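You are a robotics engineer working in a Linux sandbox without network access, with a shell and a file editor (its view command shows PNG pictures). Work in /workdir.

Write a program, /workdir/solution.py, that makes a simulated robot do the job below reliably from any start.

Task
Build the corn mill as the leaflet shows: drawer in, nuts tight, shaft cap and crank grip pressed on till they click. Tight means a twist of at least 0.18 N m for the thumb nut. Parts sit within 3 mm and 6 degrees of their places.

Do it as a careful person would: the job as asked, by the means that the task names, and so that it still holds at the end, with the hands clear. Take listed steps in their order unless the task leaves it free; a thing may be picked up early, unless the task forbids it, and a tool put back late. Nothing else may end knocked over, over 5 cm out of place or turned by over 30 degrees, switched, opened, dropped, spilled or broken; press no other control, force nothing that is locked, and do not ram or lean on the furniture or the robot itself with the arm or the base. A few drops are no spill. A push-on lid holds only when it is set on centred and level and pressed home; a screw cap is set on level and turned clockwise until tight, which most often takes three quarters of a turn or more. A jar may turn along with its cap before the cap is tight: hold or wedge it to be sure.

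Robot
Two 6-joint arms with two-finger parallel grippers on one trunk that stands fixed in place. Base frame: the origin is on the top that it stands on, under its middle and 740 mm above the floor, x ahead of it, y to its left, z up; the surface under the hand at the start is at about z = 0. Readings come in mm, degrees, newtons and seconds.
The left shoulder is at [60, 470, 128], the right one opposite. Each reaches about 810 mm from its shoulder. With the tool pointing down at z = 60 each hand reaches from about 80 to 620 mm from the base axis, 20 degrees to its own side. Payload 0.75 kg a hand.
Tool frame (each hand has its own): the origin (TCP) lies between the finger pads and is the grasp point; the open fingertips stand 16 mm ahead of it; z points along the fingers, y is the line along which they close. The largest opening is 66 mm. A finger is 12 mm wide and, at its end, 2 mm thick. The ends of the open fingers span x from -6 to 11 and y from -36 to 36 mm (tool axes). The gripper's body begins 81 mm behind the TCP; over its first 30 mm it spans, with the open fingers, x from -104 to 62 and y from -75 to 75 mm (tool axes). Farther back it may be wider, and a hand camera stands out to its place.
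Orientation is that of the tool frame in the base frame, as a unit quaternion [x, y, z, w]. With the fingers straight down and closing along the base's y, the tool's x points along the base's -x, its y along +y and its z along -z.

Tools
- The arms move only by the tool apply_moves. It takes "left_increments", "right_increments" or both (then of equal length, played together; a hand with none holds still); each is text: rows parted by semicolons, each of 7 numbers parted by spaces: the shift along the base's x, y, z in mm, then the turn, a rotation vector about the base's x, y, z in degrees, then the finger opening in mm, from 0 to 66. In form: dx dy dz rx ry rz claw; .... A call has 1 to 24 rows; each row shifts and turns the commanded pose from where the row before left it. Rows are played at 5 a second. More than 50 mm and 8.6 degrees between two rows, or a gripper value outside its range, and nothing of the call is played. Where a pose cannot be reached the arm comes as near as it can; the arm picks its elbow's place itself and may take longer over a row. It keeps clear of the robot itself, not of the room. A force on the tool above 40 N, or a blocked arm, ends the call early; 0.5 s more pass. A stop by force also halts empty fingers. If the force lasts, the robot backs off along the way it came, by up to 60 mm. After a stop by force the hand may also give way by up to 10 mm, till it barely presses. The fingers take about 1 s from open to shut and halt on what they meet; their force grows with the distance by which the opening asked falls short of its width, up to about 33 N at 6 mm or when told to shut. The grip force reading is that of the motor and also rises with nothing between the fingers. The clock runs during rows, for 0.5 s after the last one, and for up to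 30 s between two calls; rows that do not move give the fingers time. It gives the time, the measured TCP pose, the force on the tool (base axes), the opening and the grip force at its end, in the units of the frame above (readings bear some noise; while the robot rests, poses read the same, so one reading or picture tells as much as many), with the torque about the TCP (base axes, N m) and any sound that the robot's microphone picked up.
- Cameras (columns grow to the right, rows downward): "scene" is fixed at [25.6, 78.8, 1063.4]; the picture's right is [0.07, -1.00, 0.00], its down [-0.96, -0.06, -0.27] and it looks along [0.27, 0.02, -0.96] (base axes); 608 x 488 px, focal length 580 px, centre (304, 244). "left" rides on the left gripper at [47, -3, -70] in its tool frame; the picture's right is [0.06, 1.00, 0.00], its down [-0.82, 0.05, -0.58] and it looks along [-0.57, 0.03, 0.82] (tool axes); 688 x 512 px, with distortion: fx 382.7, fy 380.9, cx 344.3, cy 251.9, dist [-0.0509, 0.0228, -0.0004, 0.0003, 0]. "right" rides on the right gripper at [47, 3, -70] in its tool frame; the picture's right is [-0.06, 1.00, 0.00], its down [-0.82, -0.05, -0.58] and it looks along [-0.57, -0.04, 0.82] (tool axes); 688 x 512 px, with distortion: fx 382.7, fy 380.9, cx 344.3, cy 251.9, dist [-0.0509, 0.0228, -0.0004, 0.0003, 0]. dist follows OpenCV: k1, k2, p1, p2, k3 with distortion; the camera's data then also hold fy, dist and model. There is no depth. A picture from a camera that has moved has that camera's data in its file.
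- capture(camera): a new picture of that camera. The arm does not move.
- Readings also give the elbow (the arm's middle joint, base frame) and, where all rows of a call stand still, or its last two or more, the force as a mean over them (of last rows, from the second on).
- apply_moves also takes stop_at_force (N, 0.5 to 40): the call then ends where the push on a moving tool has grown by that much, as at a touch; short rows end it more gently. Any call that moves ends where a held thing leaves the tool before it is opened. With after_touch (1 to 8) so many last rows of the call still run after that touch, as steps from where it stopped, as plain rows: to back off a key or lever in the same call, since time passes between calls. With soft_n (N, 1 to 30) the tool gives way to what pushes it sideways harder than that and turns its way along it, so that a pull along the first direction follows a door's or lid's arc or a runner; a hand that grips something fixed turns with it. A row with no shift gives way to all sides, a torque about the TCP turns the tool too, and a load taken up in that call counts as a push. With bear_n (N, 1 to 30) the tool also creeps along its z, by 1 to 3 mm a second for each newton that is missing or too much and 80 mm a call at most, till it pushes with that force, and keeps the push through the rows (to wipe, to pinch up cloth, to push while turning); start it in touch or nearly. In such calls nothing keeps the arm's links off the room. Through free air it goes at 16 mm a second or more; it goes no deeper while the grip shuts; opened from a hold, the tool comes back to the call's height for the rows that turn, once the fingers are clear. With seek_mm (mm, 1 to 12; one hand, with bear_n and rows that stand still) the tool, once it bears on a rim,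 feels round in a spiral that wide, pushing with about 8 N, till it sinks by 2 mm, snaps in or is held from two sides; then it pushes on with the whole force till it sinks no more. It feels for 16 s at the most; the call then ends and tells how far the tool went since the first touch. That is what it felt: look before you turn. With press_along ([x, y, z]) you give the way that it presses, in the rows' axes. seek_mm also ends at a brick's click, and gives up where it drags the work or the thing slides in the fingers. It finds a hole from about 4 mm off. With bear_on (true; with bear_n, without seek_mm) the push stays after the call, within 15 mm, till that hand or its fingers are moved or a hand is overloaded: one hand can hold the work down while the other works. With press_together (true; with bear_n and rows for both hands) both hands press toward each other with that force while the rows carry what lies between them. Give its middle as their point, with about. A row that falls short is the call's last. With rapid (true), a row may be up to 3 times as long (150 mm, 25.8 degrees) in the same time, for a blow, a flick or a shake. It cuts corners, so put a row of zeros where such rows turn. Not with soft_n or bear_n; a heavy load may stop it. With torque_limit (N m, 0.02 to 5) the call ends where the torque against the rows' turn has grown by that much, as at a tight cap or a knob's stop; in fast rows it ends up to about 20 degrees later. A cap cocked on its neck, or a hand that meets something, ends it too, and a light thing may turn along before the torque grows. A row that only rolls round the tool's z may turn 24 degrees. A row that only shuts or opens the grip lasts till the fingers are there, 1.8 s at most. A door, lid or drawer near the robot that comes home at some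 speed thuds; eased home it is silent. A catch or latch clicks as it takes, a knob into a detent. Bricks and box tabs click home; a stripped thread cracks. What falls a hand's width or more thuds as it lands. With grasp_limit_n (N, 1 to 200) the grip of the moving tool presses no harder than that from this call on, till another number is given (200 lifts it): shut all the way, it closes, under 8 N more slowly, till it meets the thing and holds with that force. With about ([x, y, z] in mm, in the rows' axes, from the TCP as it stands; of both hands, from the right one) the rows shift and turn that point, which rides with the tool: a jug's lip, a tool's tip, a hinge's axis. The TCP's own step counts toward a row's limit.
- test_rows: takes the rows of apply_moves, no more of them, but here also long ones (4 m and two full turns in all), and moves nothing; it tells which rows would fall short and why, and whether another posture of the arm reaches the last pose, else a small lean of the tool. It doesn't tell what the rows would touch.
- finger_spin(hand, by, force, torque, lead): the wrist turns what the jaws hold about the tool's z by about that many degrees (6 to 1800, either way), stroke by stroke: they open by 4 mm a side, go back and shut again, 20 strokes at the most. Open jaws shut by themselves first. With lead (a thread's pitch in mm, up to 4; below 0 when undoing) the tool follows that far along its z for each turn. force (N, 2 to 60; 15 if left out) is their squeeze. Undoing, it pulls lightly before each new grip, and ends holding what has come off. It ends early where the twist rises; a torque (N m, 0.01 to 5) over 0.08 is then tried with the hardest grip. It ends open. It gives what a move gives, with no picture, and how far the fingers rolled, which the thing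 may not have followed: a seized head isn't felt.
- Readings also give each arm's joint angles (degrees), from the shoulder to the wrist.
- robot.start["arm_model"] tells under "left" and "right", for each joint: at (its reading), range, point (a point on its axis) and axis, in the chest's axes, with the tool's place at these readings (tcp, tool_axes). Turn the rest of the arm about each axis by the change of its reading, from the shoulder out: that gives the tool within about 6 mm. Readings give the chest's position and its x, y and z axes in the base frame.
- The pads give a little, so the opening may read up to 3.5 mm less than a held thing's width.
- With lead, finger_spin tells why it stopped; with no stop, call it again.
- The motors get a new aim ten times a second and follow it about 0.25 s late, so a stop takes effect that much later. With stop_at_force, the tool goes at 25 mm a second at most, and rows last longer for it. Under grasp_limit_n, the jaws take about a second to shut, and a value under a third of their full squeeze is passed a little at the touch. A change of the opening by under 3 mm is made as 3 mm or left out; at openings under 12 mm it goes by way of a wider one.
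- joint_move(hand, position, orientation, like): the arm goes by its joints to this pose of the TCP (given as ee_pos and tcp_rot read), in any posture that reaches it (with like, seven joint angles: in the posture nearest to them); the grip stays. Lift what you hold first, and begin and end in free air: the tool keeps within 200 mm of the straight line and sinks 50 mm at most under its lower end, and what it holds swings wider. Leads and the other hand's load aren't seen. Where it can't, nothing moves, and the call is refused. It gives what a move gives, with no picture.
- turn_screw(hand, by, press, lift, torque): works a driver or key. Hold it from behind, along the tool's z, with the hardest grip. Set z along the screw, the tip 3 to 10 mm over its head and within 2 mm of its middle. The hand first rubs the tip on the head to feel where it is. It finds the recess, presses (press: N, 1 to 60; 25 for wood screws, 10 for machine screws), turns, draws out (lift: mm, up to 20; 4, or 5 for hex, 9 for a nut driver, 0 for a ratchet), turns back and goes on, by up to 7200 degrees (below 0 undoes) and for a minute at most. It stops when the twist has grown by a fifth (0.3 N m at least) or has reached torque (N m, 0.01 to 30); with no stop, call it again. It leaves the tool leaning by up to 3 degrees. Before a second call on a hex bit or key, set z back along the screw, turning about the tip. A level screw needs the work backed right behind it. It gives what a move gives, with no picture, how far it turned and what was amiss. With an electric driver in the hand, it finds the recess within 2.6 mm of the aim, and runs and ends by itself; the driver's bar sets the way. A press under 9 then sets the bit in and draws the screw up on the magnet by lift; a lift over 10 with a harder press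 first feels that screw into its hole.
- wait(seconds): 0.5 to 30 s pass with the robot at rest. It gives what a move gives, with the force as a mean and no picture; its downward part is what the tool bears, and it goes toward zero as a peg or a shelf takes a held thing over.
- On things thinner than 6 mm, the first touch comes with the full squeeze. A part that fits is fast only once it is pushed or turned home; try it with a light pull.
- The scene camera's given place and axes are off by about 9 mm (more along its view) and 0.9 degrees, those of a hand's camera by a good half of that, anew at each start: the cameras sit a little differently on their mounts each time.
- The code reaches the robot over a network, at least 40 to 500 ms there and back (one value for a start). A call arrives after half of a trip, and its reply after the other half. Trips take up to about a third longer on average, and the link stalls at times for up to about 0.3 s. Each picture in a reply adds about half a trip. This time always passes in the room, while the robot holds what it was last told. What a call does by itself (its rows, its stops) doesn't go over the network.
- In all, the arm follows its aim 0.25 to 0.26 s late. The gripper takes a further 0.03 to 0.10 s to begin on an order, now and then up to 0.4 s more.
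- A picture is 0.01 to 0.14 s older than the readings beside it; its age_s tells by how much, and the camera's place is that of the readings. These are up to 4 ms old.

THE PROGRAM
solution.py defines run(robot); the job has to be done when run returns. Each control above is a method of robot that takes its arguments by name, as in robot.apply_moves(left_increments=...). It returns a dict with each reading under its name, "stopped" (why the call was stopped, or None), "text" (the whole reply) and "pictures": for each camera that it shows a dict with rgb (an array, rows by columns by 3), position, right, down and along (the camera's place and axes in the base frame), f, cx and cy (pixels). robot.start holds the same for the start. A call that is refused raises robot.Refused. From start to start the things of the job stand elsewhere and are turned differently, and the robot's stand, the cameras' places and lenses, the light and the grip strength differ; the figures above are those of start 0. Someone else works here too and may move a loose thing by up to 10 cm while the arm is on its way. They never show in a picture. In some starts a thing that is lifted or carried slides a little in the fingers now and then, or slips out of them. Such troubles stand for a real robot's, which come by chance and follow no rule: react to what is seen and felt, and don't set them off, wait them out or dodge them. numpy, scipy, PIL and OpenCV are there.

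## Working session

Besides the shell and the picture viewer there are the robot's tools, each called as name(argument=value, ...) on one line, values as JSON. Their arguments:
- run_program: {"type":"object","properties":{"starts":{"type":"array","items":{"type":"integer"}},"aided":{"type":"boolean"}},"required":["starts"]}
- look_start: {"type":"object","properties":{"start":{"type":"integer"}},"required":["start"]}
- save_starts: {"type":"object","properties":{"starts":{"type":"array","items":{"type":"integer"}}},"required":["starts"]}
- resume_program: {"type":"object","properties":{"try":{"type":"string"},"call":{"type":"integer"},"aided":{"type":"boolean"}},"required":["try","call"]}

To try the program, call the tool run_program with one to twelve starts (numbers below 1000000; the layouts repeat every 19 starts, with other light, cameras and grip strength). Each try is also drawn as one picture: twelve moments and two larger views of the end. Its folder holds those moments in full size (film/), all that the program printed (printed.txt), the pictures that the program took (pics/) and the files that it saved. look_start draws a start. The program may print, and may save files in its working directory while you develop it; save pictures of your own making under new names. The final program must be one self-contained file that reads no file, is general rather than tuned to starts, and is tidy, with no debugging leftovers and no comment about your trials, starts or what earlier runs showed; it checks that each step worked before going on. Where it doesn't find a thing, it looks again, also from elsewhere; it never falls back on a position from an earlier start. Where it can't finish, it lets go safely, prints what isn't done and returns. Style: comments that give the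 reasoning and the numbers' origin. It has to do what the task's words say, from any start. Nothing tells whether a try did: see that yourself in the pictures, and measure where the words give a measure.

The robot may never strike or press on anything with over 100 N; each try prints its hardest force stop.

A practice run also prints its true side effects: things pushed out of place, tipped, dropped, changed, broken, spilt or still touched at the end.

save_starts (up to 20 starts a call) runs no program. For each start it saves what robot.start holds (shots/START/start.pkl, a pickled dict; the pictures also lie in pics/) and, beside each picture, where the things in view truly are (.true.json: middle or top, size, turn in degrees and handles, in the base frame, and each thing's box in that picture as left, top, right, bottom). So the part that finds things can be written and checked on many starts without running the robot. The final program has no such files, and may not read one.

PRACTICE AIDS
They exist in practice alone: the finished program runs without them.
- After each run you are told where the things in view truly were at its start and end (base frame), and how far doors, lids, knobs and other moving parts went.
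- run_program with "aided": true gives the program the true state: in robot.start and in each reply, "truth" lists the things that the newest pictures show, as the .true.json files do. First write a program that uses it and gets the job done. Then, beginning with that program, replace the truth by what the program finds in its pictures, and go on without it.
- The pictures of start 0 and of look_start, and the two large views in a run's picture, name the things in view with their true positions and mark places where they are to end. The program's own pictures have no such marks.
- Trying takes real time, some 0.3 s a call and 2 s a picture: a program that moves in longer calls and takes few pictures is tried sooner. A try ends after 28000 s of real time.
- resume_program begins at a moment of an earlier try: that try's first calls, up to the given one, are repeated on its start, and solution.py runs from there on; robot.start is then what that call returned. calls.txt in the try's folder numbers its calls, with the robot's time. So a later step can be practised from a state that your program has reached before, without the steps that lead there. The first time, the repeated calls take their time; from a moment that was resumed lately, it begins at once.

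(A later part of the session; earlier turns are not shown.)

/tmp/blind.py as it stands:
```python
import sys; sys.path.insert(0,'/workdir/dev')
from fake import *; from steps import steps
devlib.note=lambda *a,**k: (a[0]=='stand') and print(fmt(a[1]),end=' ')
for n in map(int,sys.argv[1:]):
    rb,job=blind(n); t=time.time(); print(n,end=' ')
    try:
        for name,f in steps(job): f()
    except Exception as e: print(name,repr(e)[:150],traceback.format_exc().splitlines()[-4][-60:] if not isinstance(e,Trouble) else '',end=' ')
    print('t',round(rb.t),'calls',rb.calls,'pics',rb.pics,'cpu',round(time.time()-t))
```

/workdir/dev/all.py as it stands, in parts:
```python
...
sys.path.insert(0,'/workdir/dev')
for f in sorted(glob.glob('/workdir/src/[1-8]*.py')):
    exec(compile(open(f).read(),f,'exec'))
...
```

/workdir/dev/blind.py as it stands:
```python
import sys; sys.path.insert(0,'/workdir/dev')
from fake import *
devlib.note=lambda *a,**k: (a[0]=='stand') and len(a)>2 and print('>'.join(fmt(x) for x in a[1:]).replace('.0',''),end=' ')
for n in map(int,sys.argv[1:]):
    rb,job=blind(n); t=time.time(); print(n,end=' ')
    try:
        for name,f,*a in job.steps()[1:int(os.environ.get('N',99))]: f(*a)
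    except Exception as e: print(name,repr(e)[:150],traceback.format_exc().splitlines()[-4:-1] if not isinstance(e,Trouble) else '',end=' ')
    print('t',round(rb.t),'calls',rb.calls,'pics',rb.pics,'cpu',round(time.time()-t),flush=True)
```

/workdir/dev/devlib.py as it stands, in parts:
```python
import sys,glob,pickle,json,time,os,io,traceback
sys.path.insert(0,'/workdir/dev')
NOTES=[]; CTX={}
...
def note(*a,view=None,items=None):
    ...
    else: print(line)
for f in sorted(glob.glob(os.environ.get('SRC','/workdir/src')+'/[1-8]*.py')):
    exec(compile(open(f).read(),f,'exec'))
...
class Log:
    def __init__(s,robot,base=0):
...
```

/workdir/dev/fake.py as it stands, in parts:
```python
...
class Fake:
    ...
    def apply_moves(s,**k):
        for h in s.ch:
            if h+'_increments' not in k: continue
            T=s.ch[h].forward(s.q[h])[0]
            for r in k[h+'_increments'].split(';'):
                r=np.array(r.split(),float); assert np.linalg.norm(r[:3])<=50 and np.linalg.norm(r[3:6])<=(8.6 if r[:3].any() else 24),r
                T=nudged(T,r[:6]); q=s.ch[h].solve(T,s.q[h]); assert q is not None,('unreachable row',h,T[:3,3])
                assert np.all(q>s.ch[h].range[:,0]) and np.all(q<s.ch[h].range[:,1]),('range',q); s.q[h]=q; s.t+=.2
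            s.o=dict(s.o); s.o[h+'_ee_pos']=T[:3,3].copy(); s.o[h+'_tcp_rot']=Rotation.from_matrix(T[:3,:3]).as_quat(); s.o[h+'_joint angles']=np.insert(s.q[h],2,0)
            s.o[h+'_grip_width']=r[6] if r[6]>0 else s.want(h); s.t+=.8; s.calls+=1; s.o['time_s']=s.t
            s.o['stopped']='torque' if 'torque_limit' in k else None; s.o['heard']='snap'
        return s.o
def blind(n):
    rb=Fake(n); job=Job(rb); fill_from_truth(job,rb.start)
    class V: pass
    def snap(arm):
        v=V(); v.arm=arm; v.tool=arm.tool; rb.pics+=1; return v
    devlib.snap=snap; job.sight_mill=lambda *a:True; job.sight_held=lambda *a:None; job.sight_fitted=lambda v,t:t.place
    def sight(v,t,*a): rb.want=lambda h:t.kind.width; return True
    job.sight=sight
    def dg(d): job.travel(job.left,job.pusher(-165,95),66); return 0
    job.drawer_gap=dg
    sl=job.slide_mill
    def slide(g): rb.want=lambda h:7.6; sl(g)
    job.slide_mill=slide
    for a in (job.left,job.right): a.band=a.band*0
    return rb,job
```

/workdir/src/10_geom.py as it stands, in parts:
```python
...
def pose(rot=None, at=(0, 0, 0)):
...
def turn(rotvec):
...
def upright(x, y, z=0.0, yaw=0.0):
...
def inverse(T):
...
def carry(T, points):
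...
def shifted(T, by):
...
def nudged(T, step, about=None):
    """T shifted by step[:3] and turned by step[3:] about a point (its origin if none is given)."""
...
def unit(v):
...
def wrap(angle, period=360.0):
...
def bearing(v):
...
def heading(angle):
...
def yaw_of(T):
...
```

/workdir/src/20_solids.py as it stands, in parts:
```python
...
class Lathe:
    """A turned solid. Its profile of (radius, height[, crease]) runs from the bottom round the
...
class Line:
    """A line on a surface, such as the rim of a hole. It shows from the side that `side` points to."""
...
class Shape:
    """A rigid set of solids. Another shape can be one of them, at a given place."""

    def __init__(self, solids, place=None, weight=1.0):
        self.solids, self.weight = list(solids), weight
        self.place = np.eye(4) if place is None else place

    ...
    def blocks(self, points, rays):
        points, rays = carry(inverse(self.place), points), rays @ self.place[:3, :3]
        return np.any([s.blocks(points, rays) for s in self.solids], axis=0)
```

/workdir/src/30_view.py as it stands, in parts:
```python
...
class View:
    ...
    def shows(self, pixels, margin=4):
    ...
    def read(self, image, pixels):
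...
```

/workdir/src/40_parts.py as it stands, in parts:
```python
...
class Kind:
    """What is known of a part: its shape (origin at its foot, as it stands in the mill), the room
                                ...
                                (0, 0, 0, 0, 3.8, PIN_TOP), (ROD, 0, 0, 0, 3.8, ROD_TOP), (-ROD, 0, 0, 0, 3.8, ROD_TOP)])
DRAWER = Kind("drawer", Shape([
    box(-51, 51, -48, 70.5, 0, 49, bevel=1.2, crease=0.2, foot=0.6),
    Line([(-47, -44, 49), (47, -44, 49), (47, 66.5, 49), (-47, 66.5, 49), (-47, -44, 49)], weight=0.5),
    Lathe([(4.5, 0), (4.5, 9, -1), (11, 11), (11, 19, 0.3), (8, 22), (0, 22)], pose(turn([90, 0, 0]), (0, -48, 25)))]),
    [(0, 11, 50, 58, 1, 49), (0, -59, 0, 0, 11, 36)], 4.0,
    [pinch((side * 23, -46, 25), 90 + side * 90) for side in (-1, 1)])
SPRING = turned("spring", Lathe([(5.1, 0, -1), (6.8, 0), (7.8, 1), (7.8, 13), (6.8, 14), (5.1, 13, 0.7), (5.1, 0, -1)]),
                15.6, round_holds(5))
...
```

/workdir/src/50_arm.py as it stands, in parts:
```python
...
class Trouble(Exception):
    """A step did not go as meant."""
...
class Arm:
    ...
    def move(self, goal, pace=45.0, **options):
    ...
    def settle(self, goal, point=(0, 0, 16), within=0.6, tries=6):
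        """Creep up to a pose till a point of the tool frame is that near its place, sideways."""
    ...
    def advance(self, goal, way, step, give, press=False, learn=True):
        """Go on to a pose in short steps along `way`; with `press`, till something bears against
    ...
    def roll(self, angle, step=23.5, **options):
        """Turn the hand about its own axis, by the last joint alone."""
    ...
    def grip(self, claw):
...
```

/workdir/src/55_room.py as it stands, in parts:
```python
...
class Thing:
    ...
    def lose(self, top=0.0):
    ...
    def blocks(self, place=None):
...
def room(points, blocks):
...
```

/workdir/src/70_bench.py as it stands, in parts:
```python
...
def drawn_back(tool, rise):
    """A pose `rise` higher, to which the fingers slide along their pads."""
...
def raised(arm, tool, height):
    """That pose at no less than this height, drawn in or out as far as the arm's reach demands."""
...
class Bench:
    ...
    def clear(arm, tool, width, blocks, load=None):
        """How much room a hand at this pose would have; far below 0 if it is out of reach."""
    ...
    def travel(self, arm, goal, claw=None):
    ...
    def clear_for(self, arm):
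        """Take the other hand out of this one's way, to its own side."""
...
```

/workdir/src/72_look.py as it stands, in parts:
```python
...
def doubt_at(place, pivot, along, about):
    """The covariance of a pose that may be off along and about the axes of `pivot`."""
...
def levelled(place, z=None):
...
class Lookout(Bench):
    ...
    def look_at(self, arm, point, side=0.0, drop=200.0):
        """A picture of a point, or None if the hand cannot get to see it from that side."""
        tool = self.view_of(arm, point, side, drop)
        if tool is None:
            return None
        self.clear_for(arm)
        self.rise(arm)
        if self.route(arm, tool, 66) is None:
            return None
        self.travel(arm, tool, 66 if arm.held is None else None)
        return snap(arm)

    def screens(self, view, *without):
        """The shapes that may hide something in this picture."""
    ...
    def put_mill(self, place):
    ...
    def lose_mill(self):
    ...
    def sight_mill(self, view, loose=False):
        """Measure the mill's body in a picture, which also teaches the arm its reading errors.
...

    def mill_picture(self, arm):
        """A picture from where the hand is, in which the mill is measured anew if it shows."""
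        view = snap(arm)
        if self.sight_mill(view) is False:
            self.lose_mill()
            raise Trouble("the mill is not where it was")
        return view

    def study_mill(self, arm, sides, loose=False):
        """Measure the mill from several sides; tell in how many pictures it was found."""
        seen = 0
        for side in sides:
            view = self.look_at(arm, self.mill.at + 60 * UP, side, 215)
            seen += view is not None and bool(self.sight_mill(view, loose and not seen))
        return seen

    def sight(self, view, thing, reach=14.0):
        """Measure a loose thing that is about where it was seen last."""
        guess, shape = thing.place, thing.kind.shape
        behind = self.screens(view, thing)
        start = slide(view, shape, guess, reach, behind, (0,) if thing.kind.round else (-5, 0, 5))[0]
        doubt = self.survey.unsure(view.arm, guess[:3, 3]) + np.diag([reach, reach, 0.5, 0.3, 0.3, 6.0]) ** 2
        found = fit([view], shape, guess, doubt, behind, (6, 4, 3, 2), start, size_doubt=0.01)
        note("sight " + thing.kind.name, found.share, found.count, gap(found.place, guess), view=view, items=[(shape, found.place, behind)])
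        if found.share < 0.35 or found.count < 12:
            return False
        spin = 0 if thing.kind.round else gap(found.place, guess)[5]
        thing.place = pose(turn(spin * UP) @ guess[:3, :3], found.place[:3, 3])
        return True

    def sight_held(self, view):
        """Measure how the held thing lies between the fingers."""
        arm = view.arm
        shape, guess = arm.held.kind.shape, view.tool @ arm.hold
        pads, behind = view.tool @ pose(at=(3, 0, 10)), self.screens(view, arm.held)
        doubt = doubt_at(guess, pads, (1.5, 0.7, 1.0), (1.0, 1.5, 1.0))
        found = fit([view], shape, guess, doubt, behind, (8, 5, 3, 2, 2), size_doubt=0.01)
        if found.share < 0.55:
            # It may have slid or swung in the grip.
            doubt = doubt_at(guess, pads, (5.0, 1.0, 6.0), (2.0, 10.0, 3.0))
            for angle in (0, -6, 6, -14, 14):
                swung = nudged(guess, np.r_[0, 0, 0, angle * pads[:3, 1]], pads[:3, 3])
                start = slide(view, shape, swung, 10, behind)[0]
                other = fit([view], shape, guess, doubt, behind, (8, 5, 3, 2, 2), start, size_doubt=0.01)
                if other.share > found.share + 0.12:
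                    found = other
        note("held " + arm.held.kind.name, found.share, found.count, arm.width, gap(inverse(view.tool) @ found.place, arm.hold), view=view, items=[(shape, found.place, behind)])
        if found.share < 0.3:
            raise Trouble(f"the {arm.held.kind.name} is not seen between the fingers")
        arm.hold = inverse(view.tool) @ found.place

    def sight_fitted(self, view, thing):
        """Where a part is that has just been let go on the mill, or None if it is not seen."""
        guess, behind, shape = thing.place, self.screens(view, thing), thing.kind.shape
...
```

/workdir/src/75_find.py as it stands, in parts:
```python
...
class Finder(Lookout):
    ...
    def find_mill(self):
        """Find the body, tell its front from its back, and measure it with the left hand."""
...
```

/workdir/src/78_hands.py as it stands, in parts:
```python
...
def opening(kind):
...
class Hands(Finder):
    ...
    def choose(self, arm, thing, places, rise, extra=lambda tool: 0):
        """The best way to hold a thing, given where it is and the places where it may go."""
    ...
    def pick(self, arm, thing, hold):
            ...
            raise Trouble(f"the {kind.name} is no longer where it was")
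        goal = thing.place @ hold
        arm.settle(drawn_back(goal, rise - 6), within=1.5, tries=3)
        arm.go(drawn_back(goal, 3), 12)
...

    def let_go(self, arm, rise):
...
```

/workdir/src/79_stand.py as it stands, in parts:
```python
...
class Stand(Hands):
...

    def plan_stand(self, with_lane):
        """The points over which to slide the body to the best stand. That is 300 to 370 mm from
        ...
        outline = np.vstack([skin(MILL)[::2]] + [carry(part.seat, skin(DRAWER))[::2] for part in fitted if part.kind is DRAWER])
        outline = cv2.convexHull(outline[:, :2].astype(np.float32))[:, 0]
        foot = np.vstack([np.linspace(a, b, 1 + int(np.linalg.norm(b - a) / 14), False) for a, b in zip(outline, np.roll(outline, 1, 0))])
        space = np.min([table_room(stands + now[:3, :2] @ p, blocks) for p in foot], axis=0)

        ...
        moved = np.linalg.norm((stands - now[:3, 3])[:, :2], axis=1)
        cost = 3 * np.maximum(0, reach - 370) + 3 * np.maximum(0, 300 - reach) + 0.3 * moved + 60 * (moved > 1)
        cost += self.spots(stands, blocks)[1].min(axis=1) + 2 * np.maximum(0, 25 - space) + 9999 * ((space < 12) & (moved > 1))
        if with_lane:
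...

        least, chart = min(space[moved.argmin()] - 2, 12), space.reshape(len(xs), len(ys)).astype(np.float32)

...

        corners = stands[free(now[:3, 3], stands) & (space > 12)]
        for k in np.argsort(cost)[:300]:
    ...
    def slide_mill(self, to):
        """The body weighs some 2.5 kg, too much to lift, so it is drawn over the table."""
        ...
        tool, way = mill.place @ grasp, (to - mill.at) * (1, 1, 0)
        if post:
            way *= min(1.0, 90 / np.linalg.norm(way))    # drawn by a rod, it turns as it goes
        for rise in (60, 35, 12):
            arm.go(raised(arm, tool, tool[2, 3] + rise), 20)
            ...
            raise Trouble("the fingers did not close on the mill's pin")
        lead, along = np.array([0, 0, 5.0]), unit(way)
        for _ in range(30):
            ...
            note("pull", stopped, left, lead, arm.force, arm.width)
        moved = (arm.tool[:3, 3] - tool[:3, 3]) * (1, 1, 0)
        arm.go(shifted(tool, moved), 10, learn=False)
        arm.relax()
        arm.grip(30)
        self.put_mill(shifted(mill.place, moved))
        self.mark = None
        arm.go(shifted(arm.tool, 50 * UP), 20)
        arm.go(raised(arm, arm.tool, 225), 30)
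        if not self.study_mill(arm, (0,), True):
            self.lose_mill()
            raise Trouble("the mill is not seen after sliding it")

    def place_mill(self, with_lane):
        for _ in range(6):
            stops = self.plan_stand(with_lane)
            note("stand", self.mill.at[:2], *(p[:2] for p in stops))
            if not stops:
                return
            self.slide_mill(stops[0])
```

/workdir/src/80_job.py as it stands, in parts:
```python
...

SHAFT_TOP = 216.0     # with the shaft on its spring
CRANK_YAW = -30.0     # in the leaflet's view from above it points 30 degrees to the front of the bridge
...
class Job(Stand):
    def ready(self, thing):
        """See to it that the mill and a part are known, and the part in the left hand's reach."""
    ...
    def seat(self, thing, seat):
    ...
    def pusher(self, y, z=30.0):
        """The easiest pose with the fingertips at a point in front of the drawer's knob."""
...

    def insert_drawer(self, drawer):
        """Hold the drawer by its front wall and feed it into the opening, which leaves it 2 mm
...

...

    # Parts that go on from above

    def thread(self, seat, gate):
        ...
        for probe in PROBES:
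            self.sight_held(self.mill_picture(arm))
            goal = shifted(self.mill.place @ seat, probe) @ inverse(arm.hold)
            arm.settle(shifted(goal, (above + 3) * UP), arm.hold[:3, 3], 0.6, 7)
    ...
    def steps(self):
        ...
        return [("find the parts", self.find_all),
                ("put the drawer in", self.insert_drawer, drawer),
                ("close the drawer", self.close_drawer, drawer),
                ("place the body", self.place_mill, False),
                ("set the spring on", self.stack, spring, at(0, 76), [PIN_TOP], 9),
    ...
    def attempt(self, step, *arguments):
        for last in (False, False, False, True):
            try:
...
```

View /tmp/a.png

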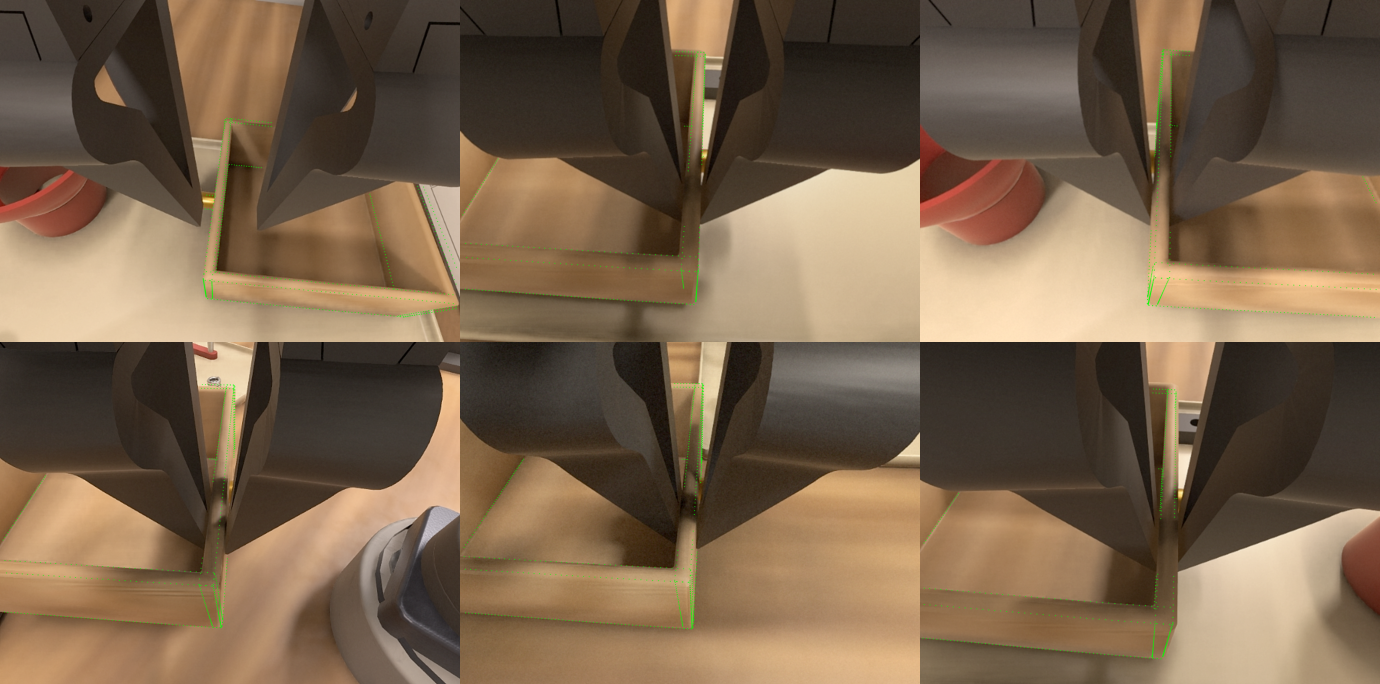

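```bash
cd /workdir && cat > dev/ed.py <<'EOF'
def sub(f,a,b):
    f='/workdir/src/'+[n for n in __import__('os').listdir('/workdir/src') if n.startswith(str(f)) and n.endswith('.py')][0]
    s=open(f).read(); assert s.count(a)==1,(f,s.count(a),a); open(f,'w').write(s.replace(a,b))
def between(f,a,b,new):
    f='/workdir/src/'+[n for n in __import__('os').listdir('/workdir/src') if n.startswith(str(f)) and n.endswith('.py')][0]
    s=open(f).read(); i=s.index(a); j=s.index(b,i+1) if b else len(s); open(f,'w').write(s[:i]+new+s[j:])
EOF
python3 - <<'EOF'
import sys; sys.path.insert(0,'/workdir/dev')
from ed import *
between(20,'    def __init__(self, solids, place=None, weight=1.0):','    def at(','''    def __init__(self, solids, place=None, weight=1.0, hides=True):
        self.solids, self.weight, self.hides = list(solids), weight, hides
        self.place = np.eye(4) if place is None else place

''')
sub(20,'return np.any([s.blocks(points, rays) for s in self.solids], axis=0)','return np.any([s.blocks(points, rays) for s in self.solids], axis=0) & self.hides')
between(40,'DRAWER = Kind(','    [(0, 11, 50, 58','''DRAWER = Kind("drawer", Shape([
    Shape([box(-51, 51, -48, 70.5, 0, 49, bevel=1.2, crease=0.2, foot=0.6)], hides=False),
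    *(box(*wall, 0.5, 48.5, weight=0) for wall in ((-50, 50, -47, -44), (-50, 50, 66.5, 69.5), (-50, -47, -47, 69), (47, 50, -47, 69))),
    box(-50, 50, -47, 69, 0.5, 3.6, weight=0),
    *(Line([(-47, -44, z), (47, -44, z), (47, 66.5, z), (-47, 66.5, z), (-47, -44, z)], weight=0.5) for z in (3.7, 49)),
    Lathe([(4.3, 0), (4.3, 9, -1), (10.7, 11), (10.7, 19.3, 0.3), (8, 22), (0, 22)], pose(turn([90, 0, 0]), (0, -48, 25)))]),
''')
# held sight
between(72,'    def sight_held(self, view):','    def sight_fitted(','''    def sight_held(self, view):
        """Measure how the held thing lies between the fingers; tell whether it was seen there."""
        arm = view.arm
        shape, guess = arm.held.kind.shape, view.tool @ arm.hold
        pads, behind = view.tool @ pose(at=(3, 0, 10)), self.screens(view, arm.held)
        doubt = doubt_at(guess, pads, (1.5, 0.7, 1.0), (1.0, 1.5, 1.0))
        found = fit([view], shape, guess, doubt, behind, (8, 5, 3, 2, 2), size_doubt=0.01)
        doubt = doubt_at(guess, pads, (5.0, 1.5, 6.0), (3.0, 12.0, 3.0))
        for tip, swung in [(0, 0), (4, 0), (-4, 0)] + [(0, way * angle) for angle in (6, 13, 21, 30) for way in (-1, 1)]:
            if found.share > 0.6:
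                break
            # It may have slid or swung in the grip.
            start = nudged(guess, np.r_[0, 0, 0, pads[:3, :2] @ (tip, swung)], pads[:3, 3])
            other = fit([view], shape, guess, doubt, behind, (8, 5, 3, 2, 2), slide(view, shape, start, 12, behind)[0], size_doubt=0.01)
            if other.share > found.share + 0.12:
                found = other
        note("held " + arm.held.kind.name, found.share, found.count, arm.width, gap(inverse(view.tool) @ found.place, arm.hold), view=view, items=[(shape, found.place, behind)])
        if found.share > 0.35:
            arm.hold = inverse(view.tool) @ found.place
        return found.share > 0.35

''')
sub(72,'if found.share < 0.35 or found.count < 12:\n            return False\n        spin','if found.share < 0.4 or found.count < 12:\n            return False\n        spin')
# pick: wide view
between(78,'        self.clear_for(arm)\n        self.travel(arm, drawn_back(thing.place @ hold, rise), opening(kind))','        goal = thing.place @ hold\n        arm.settle(drawn_back','''        above = drawn_back(thing.place @ hold, rise)
        self.clear_for(arm)
        # Fingers that are nearly shut would hide most of a thing that is held by its wall.
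        self.travel(arm, above, 66 if kind.width < 5 and self.clear(arm, above, 66, self.blocks()) > 5 else opening(kind))
        if not self.sight(snap(arm), thing):
            thing.lose()
            raise Trouble(f"the {kind.name} is no longer where it was")
        if arm.claw != opening(kind):
            arm.grip(opening(kind))
''')
# slide
between(79,'        if post:\n            way *=','        for rise in (60','''        way *= min(1.0, (90 if post else 140) / np.linalg.norm(way))    # it turns as it goes, most when drawn by a rod
''')
between(79,'        lead, along = np.array','        moved = (arm.tool','''        lead, along, stopped = np.array([0, 0, 8.0]), unit(way), True
        for _ in range(30):
            gone = arm.tool[:3, 3] - tool[:3, 3]
            left = (way - gone) @ along
            if left < 6 or gone[2] > 8 or arm.width < 3:
                break
            # The hand draws up by some 10 N, which eases the friction, and its order runs ahead.
            if stopped:
                arm.move(shifted(tool, gone * (1, 1, 0) + lead[2] * UP), 8, learn=False)
            aim = tool[:3, 3] + along * (gone @ along + min(left, 20))
            stopped = arm.move(pose(tool[:3, :3], aim + lead), 6, learn=False)
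            miss = (aim - arm.tool[:3, 3]) * (1, 1, 0)
            lead = lead + np.clip(0.6 * miss, -8, 8) * (not stopped)
            lead[2] = np.clip(lead[2] + 0.4 * (arm.force[2] + 11), 0, 18)
            note("pull", bool(stopped), left, gone[2], lead, arm.force, arm.width)
''')
between(79,'        self.put_mill(shifted(mill.place, moved))',None,'''        self.put_mill(shifted(mill.place, moved))
        self.mark = None
        arm.go(shifted(arm.tool, 50 * UP), 20)
        arm.go(raised(arm, arm.tool, 225), 30)
        view = self.look_at(arm, mill.at + 60 * UP, 0, 215)
        if view is not None:
            turned = [nudged(mill.place, np.r_[np.zeros(5), yaw], carry(mill.place, (post, 0, 0))) for yaw in range(-85, 86, 5)]
            self.put_mill(levelled(max((slide(view, BODY, T, 12, blur=2) for T in turned), key=lambda t: t[1])[0], 0.0))
            note("turned", yaw_of(mill.place) - yaw_of(turned[17]))
        if view is None or not self.sight_mill(view, True):
            self.lose_mill()
            raise Trouble("the mill is not seen after sliding it")

    def place_mill(self, with_lane):
        if self.mill.place is None:
            self.find_mill()
        # The longer it takes, the more a stand has to gain over the present one.
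        for gain in (70, 70, 110, 170, 250, 400, 800, 2000):
            stops = self.plan_stand(with_lane, gain)
            note("stand", self.mill.at[:2], *(p[:2] for p in stops))
            if not stops:
                return
            self.slide_mill(stops[0])
''')
sub(79,'def plan_stand(self, with_lane):','def plan_stand(self, with_lane, gain):')
sub(79,'+ 60 * (moved > 1)','+ gain * (moved > 1)')
sub(79,'''        outline = cv2.convexHull(outline[:, :2].astype(np.float32))[:, 0]
''','''        outline = np.vstack([carry(upright(0, 0, 0, yaw), outline) for yaw in (-8, 8)])    # it turns a little on its way
        outline = cv2.convexHull(outline[:, :2].astype(np.float32))[:, 0]
''')
sub(79,'9999 * ((space < 12) & (moved > 1))','9999 * ((space < 6) & (moved > 1) | (reach > 420))')
sub(79,'2 * np.maximum(0, 25 - space)','2 * np.maximum(0, 20 - space)')
sub(79,'min(space[moved.argmin()] - 2, 12)','min(space[moved.argmin()] - 2, 6)')
sub(79,'(space > 12)]','(space > 6)]')
# drawer
between(80,'    def insert_drawer(self, drawer):','    # Parts that go on from above','''    def front_picture(self):
        """A picture of the mill's front from as straight before it as the wrist can turn."""
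        arm, knob = self.left, carry(self.mill.place, (0, -80, 10))
        for aside in (0, 25, -25, 50, -50, 70, -70):
            toward = yaw_of(self.mill.place) + 90 + aside
            point = knob - 30 * heading(toward)
            side = wrap(toward - bearing(point - arm.shoulder))
            view = self.look_at(arm, point, side, 125) if abs(side) < 160 else None
            if view is not None:
                return self.checked(view)
        raise Trouble("the mill's front cannot be looked at")

    def feed_drawer(self, drawer):
        """Hold the drawer by its front wall and feed it into the opening, which leaves it only 2 mm
        all round, out of the camera's sight. So it goes in askew, an upper corner first, with 6 mm
        of room. That corner is then borne against the opening's, where it stays while the
        drawer is set straight. The deck stops the inner finger when 34 mm are still to go."""
        arm = self.left

        def inside(depth, out=-2.0, askew=0.0):
            corner = pose(turn([0, 0, 6 * askew]) @ turn([-10 * askew, 0, 0]), (53.3 + min(out, 1.5), depth - 65, 66 + out))
            return self.mill.place @ corner @ pose(at=(-51, -70.5, -49))

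        self.ready(drawer)
        self.place_mill(True)
        self.front_picture()
        hold, _ = self.choose(arm, drawer, [inside(-14, -6, 1)], 40)
        self.pick(arm, drawer, hold)
        self.travel(arm, shifted(inside(-16, -6, 1), 30 * UP) @ inverse(arm.hold))
        self.check_held(snap(arm))
        arm.go(inside(-12, -6, 1) @ inverse(arm.hold), 15)
        arm.settle(inside(-8, -6, 1) @ inverse(arm.hold), carry(arm.hold, (51, 70, 49)), 0.9, 5)
        for stage in ((7, -6, 1), (7, 3, 1), (12, 3, 0.6), (18, 2, 0.3), (28, 0, 0), (22, -2, 0)):
            arm.go(inside(*stage) @ inverse(arm.hold), 8, learn=False)
            note("feed", stage, gap(inverse(self.mill.place) @ arm.tool @ arm.hold, inverse(self.mill.place) @ inside(*stage)), arm.force)
        # If it is in, the opening's sides keep the wrist from swinging it.
        lags = []
        for angle in (4, -8, 4):
            arm.roll(angle, 2)
            lags.append(arm.order[5] - arm.q[5])
        note("swing", np.array(lags))
        for depth in (45, 65, 84):
            arm.go(inside(depth, -2.5) @ inverse(arm.hold), 12, learn=False)
            note("feed", depth, gap(inverse(self.mill.place) @ arm.tool @ arm.hold, inverse(self.mill.place) @ inside(depth)), arm.force)
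        self.let_go(arm, 50)
        self.seat(drawer, shifted(DRAWER_SEAT, (0, -36, 0)))

    def drawer_gap(self, drawer):
        """How far the drawer stands out, or None if it is not seen in the opening."""
        view, home = self.front_picture(), self.mill.place @ DRAWER_SEAT
        behind, doubt = self.screens(view, drawer), doubt_at(home, home, (0.7, 9.0, 0.5), (0.3, 0.3, 0.7))
        starts = [home @ pose(at=(0, -y, 0)) for y in range(0, 53, 4)]
        found = max((fit([view], DRAWER.shape, T, doubt, behind, (4, 2)) for T in starts), key=lambda f: f.share)
        off = -carry(inverse(home), found.place[:3, 3])[1]
        note("drawer gap", off, found.share, found.count, view=view, items=[(DRAWER.shape, found.place, behind)])
        return off if found.share > 0.4 and found.count > 20 else None

    def put_drawer_in(self, drawer):
        """Feed the drawer in, push it home by its knob with the shut fingers, and see that it is."""
        arm = self.left
        if not drawer.fitted:
            self.feed_drawer(drawer)
        if self.mill.place is None:
            self.find_mill()
        for give in (5.0, 8.0, 12.0):
            start = drawer.seat[1, 3] - 98
            tool, inward = self.pusher(start), self.mill.place[:3, 1]
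            self.travel(arm, tool, 0)
            left = arm.advance(shifted(tool, (-96 - start) * inward), inward, 6.0, give, press=True, learn=False)
            note("push", left, arm.force)
            arm.go(shifted(arm.tool, 15 * UP - 20 * inward), 20)
            off = self.drawer_gap(drawer)
            if off is None:
                drawer.lose()
                raise Trouble("the drawer is not seen in its opening")
            self.seat(drawer, shifted(DRAWER_SEAT, (0, -off * (off > 1.5), 0)))
            if off <= 1.5:
                return
        raise Trouble("the drawer does not close")

''')
sub(80,'SHAFT_TOP = 216.0 ','DRAWER_SEAT = upright(0, -17.5, 13.3)\nSHAFT_TOP = 216.0 ')
sub(80,'''                ("put the drawer in", self.insert_drawer, drawer),
                ("close the drawer", self.close_drawer, drawer),
''','''                ("put the drawer in", self.put_drawer_in, drawer),
''')
sub(80,'            self.sight_held(self.mill_picture(arm))\n            goal','            self.check_held(self.mill_picture(arm))\n            goal')
sub(80,'        self.sight_held(self.mill_picture(arm))\n        arm.go(aim(0, 1)','        self.check_held(self.mill_picture(arm))\n        arm.go(aim(0, 1)')
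between(72,'    def mill_picture(self, arm):','    def study_mill(','''    def checked(self, view):
        """That picture, after the mill has been measured anew in it, if it shows."""
        if self.sight_mill(view) is False:
            self.lose_mill()
            raise Trouble("the mill is not where it was")
        return view

    def mill_picture(self, arm):
        return self.checked(snap(arm))

''')
sub(72,'    def sight_fitted(','''    def check_held(self, view):
        if not self.sight_held(view):
            raise Trouble(f"the {view.arm.held.kind.name} is not seen between the fingers")

    def sight_fitted(''')
sub(80,'for last in (False, False, False, True):','for last in [False] * 5 + [True]:')
EOF
cat >> dev/devlib.py <<'EOF'
_snap=snap
def snap(arm):
    v=_snap(arm); rb=CTX.get('robot')
    if rb:
        with open('fits.pkl','ab') as f: pickle.dump(dict(name='snap',n=len(rb.L)-1+rb.base,i=len(rb.L)-1,place=v.place,tool=v.tool,hand=arm.hand,width=arm.width,found=[],args=()),f)
    return v
EOF
python3 - <<'EOF'
s=open('/workdir/dev/fake.py').read()
s=s.replace("job.sight_held=lambda *a:None","job.sight_held=lambda *a:True").replace("def dg(d): job.travel(job.left,job.pusher(-165,95),66); return 0","def dg(d): job.front_picture(); return 0")
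s=s.replace("devlib.snap=snap;","devlib.snap=snap; devlib.slide=lambda v,s,T,*a,**k:(T,-abs(wrap(yaw_of(T)-yaw_of(job.mill.place))));")
open('/workdir/dev/fake.py','w').write(s)
EOF
(N=3 python3 dev/blind.py 0 1 2 3 4 5 6 7 8 9 > /tmp/b1.txt 2>&1 &) ; N=3 python3 dev/blind.py 10 11 12 13 14 15 16 17 18 > /tmp/b2.txt 2>&1; sleep 20; cat /tmp/b1.txt /tmp/b2.txt | cut -c1-260
```

```text
0 [337.1 118]>[145.1 70] put the drawer in Trouble('there is no free place for the mill')  t 26 calls 15 pics 2 cpu 1
1 [378.7 29.1]>[170.7 77.1]>[106.7 157.1] [359.3 33.6]>[151.3 89.6]>[103.3 161.6] [320.9 43.9]>[160.9 83.9]>[104.9 163.9] [301.6 48.8]>[165.6 80.8]>[101.6 160.8] [262.8 57.9]>[150.8 89.9]>[102.8 161.9] [224.4 68.8]>[168.4 76.8]>[104.4 156.8] [185 74.5]>[161 82
2 [348.1 131.4]>[268.1 163.4] [329.6 138.8]>[265.6 162.8] [310.9 145.8]>[246.9 153.8] t 154 calls 87 pics 10 cpu 5
3 [362.5 110.4]>[242.5 150.4] [324.3 123.2]>[252.3 155.2] [287.7 139.4]>[255.7 155.4] t 168 calls 93 pics 10 cpu 5
4 [435.9 -8.4]>[115.9 111.6] [398.5 5.7]>[118.5 109.7] [360.9 19.7]>[240.9 59.7]>[120.9 115.7] [322.8 32.4]>[114.8 112.4] [285.4 46.8]>[117.4 110.8] [247.9 61.1]>[215.9 61.1]>[119.9 117.1] [215.9 61.1]>[119.9 117.1] [181.3 81.3]>[133.3 113.3] t 289 calls 165 p
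5 [393.3 109.9]>[233.3 101.9] [373.3 109]>[237.3 101] [353.4 107.8]>[233.4 99.8] [333.4 106.5]>[229.4 98.5] [313.5 105.1]>[233.5 97.1] [293.4 103]>[237.4 103] [273.2 103]>[225.2 95] [253.4 99.8]>[237.4 147.8] [247 118.7]>[247 150.7] t 274 calls 169 pics 22 cpu
6 [314.1 129.3]>[266.1 161.3] t 107 calls 60 pics 6 cpu 3
7 [334.3 56.5]>[166.3 72.5]>[118.3 96.5] [314.5 58.3]>[162.5 74.3]>[130.5 90.3] [294.6 60.4]>[158.6 76.4]>[134.6 92.4] [274.7 62.8]>[162.7 70.8]>[122.7 94.8] [254.7 64.2]>[166.7 72.2]>[118.7 96.2] [234.7 66]>[162.7 74]>[130.7 90] [214.8 68.2]>[134.8 92.2] [195
8 [304.5 11.6]>[128.5 107.6] [269.4 30.8]>[125.4 110.8] [234.5 50.3]>[114.5 114.3] [216.7 59.7]>[128.7 107.7] [199 69.3]>[127 109.3] [181.4 79]>[125.4 111] [164 88.9]>[116 112.9] t 237 calls 145 pics 18 cpu 8
9 [352.8 50]>[120.8 106] [314 59.3]>[122 107.3] [275.3 68.9]>[123.3 108.9] [236.8 79]>[124.8 111] [198.5 89.9]>[126.5 105.9] t 198 calls 119 pics 14 cpu 6
10 [352 -7.4]>[144 80.6] [315.3 8.1]>[147.3 80.1] [278.7 23.8]>[142.7 79.8] [241.8 38.9]>[145.8 78.9] [205 54.3]>[149 78.3] t 220 calls 122 pics 14 cpu 6
11 [373.5 151.6]>[237.5 143.6] [333.7 149.3]>[229.7 141.3] [293.8 146.2]>[261.8 162.2] t 147 calls 89 pics 10 cpu 5
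12 [368.3 146]>[168.3 90] [329.8 135.4]>[169.8 95.4] [291 125.7]>[171 93.7] [252.3 115.3]>[164.3 91.3] [213.9 104.9]>[173.9 96.9] [174.6 97]>[206.6 169] t 223 calls 136 pics 16 cpu 8
13 [400.3 123.5]>[256.3 155.5] [380.6 127.8]>[252.6 151.8] [360.8 131.5]>[256.8 155.5] [341.1 136]>[253.1 152] [321.2 139.6]>[257.2 155.6] [301.7 144.5]>[245.7 152.5] t 229 calls 133 pics 16 cpu 8
14 [435.1 99]>[163.1 179] [416 104.6]>[160 176.6] [396.8 110]>[164.8 182] [377.7 115.9]>[161.7 179.9] [358.5 121.5]>[166.5 177.5] [339.3 127.1]>[163.3 183.1] [320.2 133.2]>[160.2 181.2] [301.1 138.9]>[165.1 178.9] t 283 calls 162 pics 20 cpu 10
15 [351.9 161.1]>[167.9 177.1]>[159.9 185.1] [331.7 162.8]>[155.7 178.8] [311.6 164.5]>[159.6 180.5] [291.7 166.6]>[171.7 174.6]>[155.7 182.6] [271.8 167.9]>[167.8 175.9]>[151.8 183.9] [251.8 169.5]>[163.8 177.5]>[155.8 185.5] [231.8 171.3]>[159.8 179.3] t 247
16 [358.9 119.9]>[262.9 167.9] [341 128.9]>[261 160.9] [322.3 136.2]>[266.3 168.2] [305 146.1]>[265 162.1] t 185 calls 102 pics 12 cpu 6
17 put the drawer in Trouble('there is no free place for the mill')  t 0 calls 0 pics 0 cpu 0
18 [336.9 130]>[192.9 90] [317.5 124.6]>[189.5 84.6] [279.1 112.7]>[191.1 88.7] [240.3 102.1]>[192.3 94.1] [220.5 98.9]>[188.5 90.9] [188.5 90.9]>[228.5 154.9] t 212 calls 130 pics 16 cpu 7
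```

```bash
cd /workdir && python3 - <<'EOF'
import sys; sys.path.insert(0,'/workdir/dev')
from ed import *
sub(79,'''        outline = np.vstack([carry(upright(0, 0, 0, yaw), outline) for yaw in (-8, 8)])    # it turns a little on its way
''','')
sub(79,'9999 * ((space < 6) & (moved > 1) | (reach > 420))','9999 * ((space < 12) & (moved > 1) | (reach > 420))')
sub(79,'2 * np.maximum(0, 20 - space)','2 * np.maximum(0, 30 - space)')
sub(79,'min(space[moved.argmin()] - 2, 6)','min(space[moved.argmin()] - 2, 12)')
sub(79,'(space > 6)]','(space > 12)]')
sub(79,'gone[2] > 8 or','gone[2] > 9 or')
s=open('/workdir/dev/fake.py').read()
s=s.replace("s.o['heard']='snap'","s.o['heard']='snap'; s.o[h+'_force']=[0,0,-11]")
open('/workdir/dev/fake.py','w').write(s)
EOF
(N=3 python3 dev/blind.py 0 1 2 3 4 5 6 7 8 9 > /tmp/b1.txt 2>&1 &) ; N=3 python3 dev/blind.py 10 11 12 13 14 15 16 17 18 > /tmp/b2.txt 2>&1; sleep 12; cat /tmp/b1.txt /tmp/b2.txt | sed 's/\.[0-9]//g' | cut -c1-220
```

```text
0 [337 118]>[145 70] [201 84]>[145 68] [145 68]>[169 116] t 160 calls 97 pics 10 cpu 4
1 [378 29]>[154 85]>[106 157] [243 63]>[163 79]>[107 159] [164 78]>[100 158] t 185 calls 104 pics 10 cpu 5
2 [348 131]>[268 163] t 112 calls 63 pics 6 cpu 3
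3 [362 110]>[242 150] t 125 calls 68 pics 6 cpu 3
4 [435 -8]>[115 103] [351 21]>[263 45]>[119 109] [263 45]>[119 109] [135 102]>[119 110] t 205 calls 115 pics 12 cpu 5
5 [393 109]>[233 101] [253 103]>[245 151] t 135 calls 79 pics 8 cpu 4
6 [314 129]>[266 161] t 109 calls 61 pics 6 cpu 3
7 [334 56]>[182 64]>[118 96] [194 63]>[122 95] t 139 calls 82 pics 8 cpu 4
8 [304 11]>[128 107] [181 78]>[125 110] t 139 calls 81 pics 8 cpu 4
9 [352 50]>[120 106] [216 82]>[120 106] t 139 calls 82 pics 8 cpu 4
10 [352 -7]>[144 80] [223 47]>[143 87] t 157 calls 85 pics 8 cpu 4
11 [373 151]>[237 143] t 108 calls 64 pics 6 cpu 3
12 [368 146]>[168 90] [233 108]>[169 92] [175 93]>[223 157] t 166 calls 99 pics 10 cpu 5
13 [400 123]>[256 155] t 123 calls 68 pics 6 cpu 3
14 [435 99]>[163 179] [301 138]>[165 178] t 169 calls 92 pics 8 cpu 5
15 [351 161]>[143 177] [212 171]>[148 179] t 164 calls 87 pics 8 cpu 4
16 [358 119]>[262 167] t 121 calls 65 pics 6 cpu 3
17 put the drawer in Trouble('there is no free place for the mill')  t 0 calls 0 pics 0 cpu 0
18 [336 130]>[192 90] [202 92]>[242 148] t 137 calls 80 pics 8 cpu 3
```

```bash
cd /workdir && python3 - <<'EOF'
import sys; sys.path.insert(0,'/workdir/dev')
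from ed import *
sub(79,'(reach > 420))','(reach > (520 if with_lane else 420)))')
EOF
(python3 dev/blind.py 4 8 > /tmp/b1.txt 2>&1 &) ; python3 dev/blind.py 17 0 > /tmp/b2.txt 2>&1; sleep 8; cat /tmp/b1.txt /tmp/b2.txt | sed 's/\.[0-9]//g' | cut -c1-220
```

```text
4 [435 -8]>[115 103] [351 21]>[263 45]>[119 109] [263 45]>[119 109] [135 102]>[119 110] t 1212 calls 700 pics 75 cpu 30
8 [304 11]>[128 107] [181 78]>[125 110] t 1126 calls 660 pics 71 cpu 27
17 [355 -13]>[291 74] [291 74]>[139 90] t 1123 calls 662 pics 71 cpu 26
0 [337 118]>[145 70] [201 84]>[145 68] [145 68]>[169 116] t 1175 calls 688 pics 73 cpu 31
```

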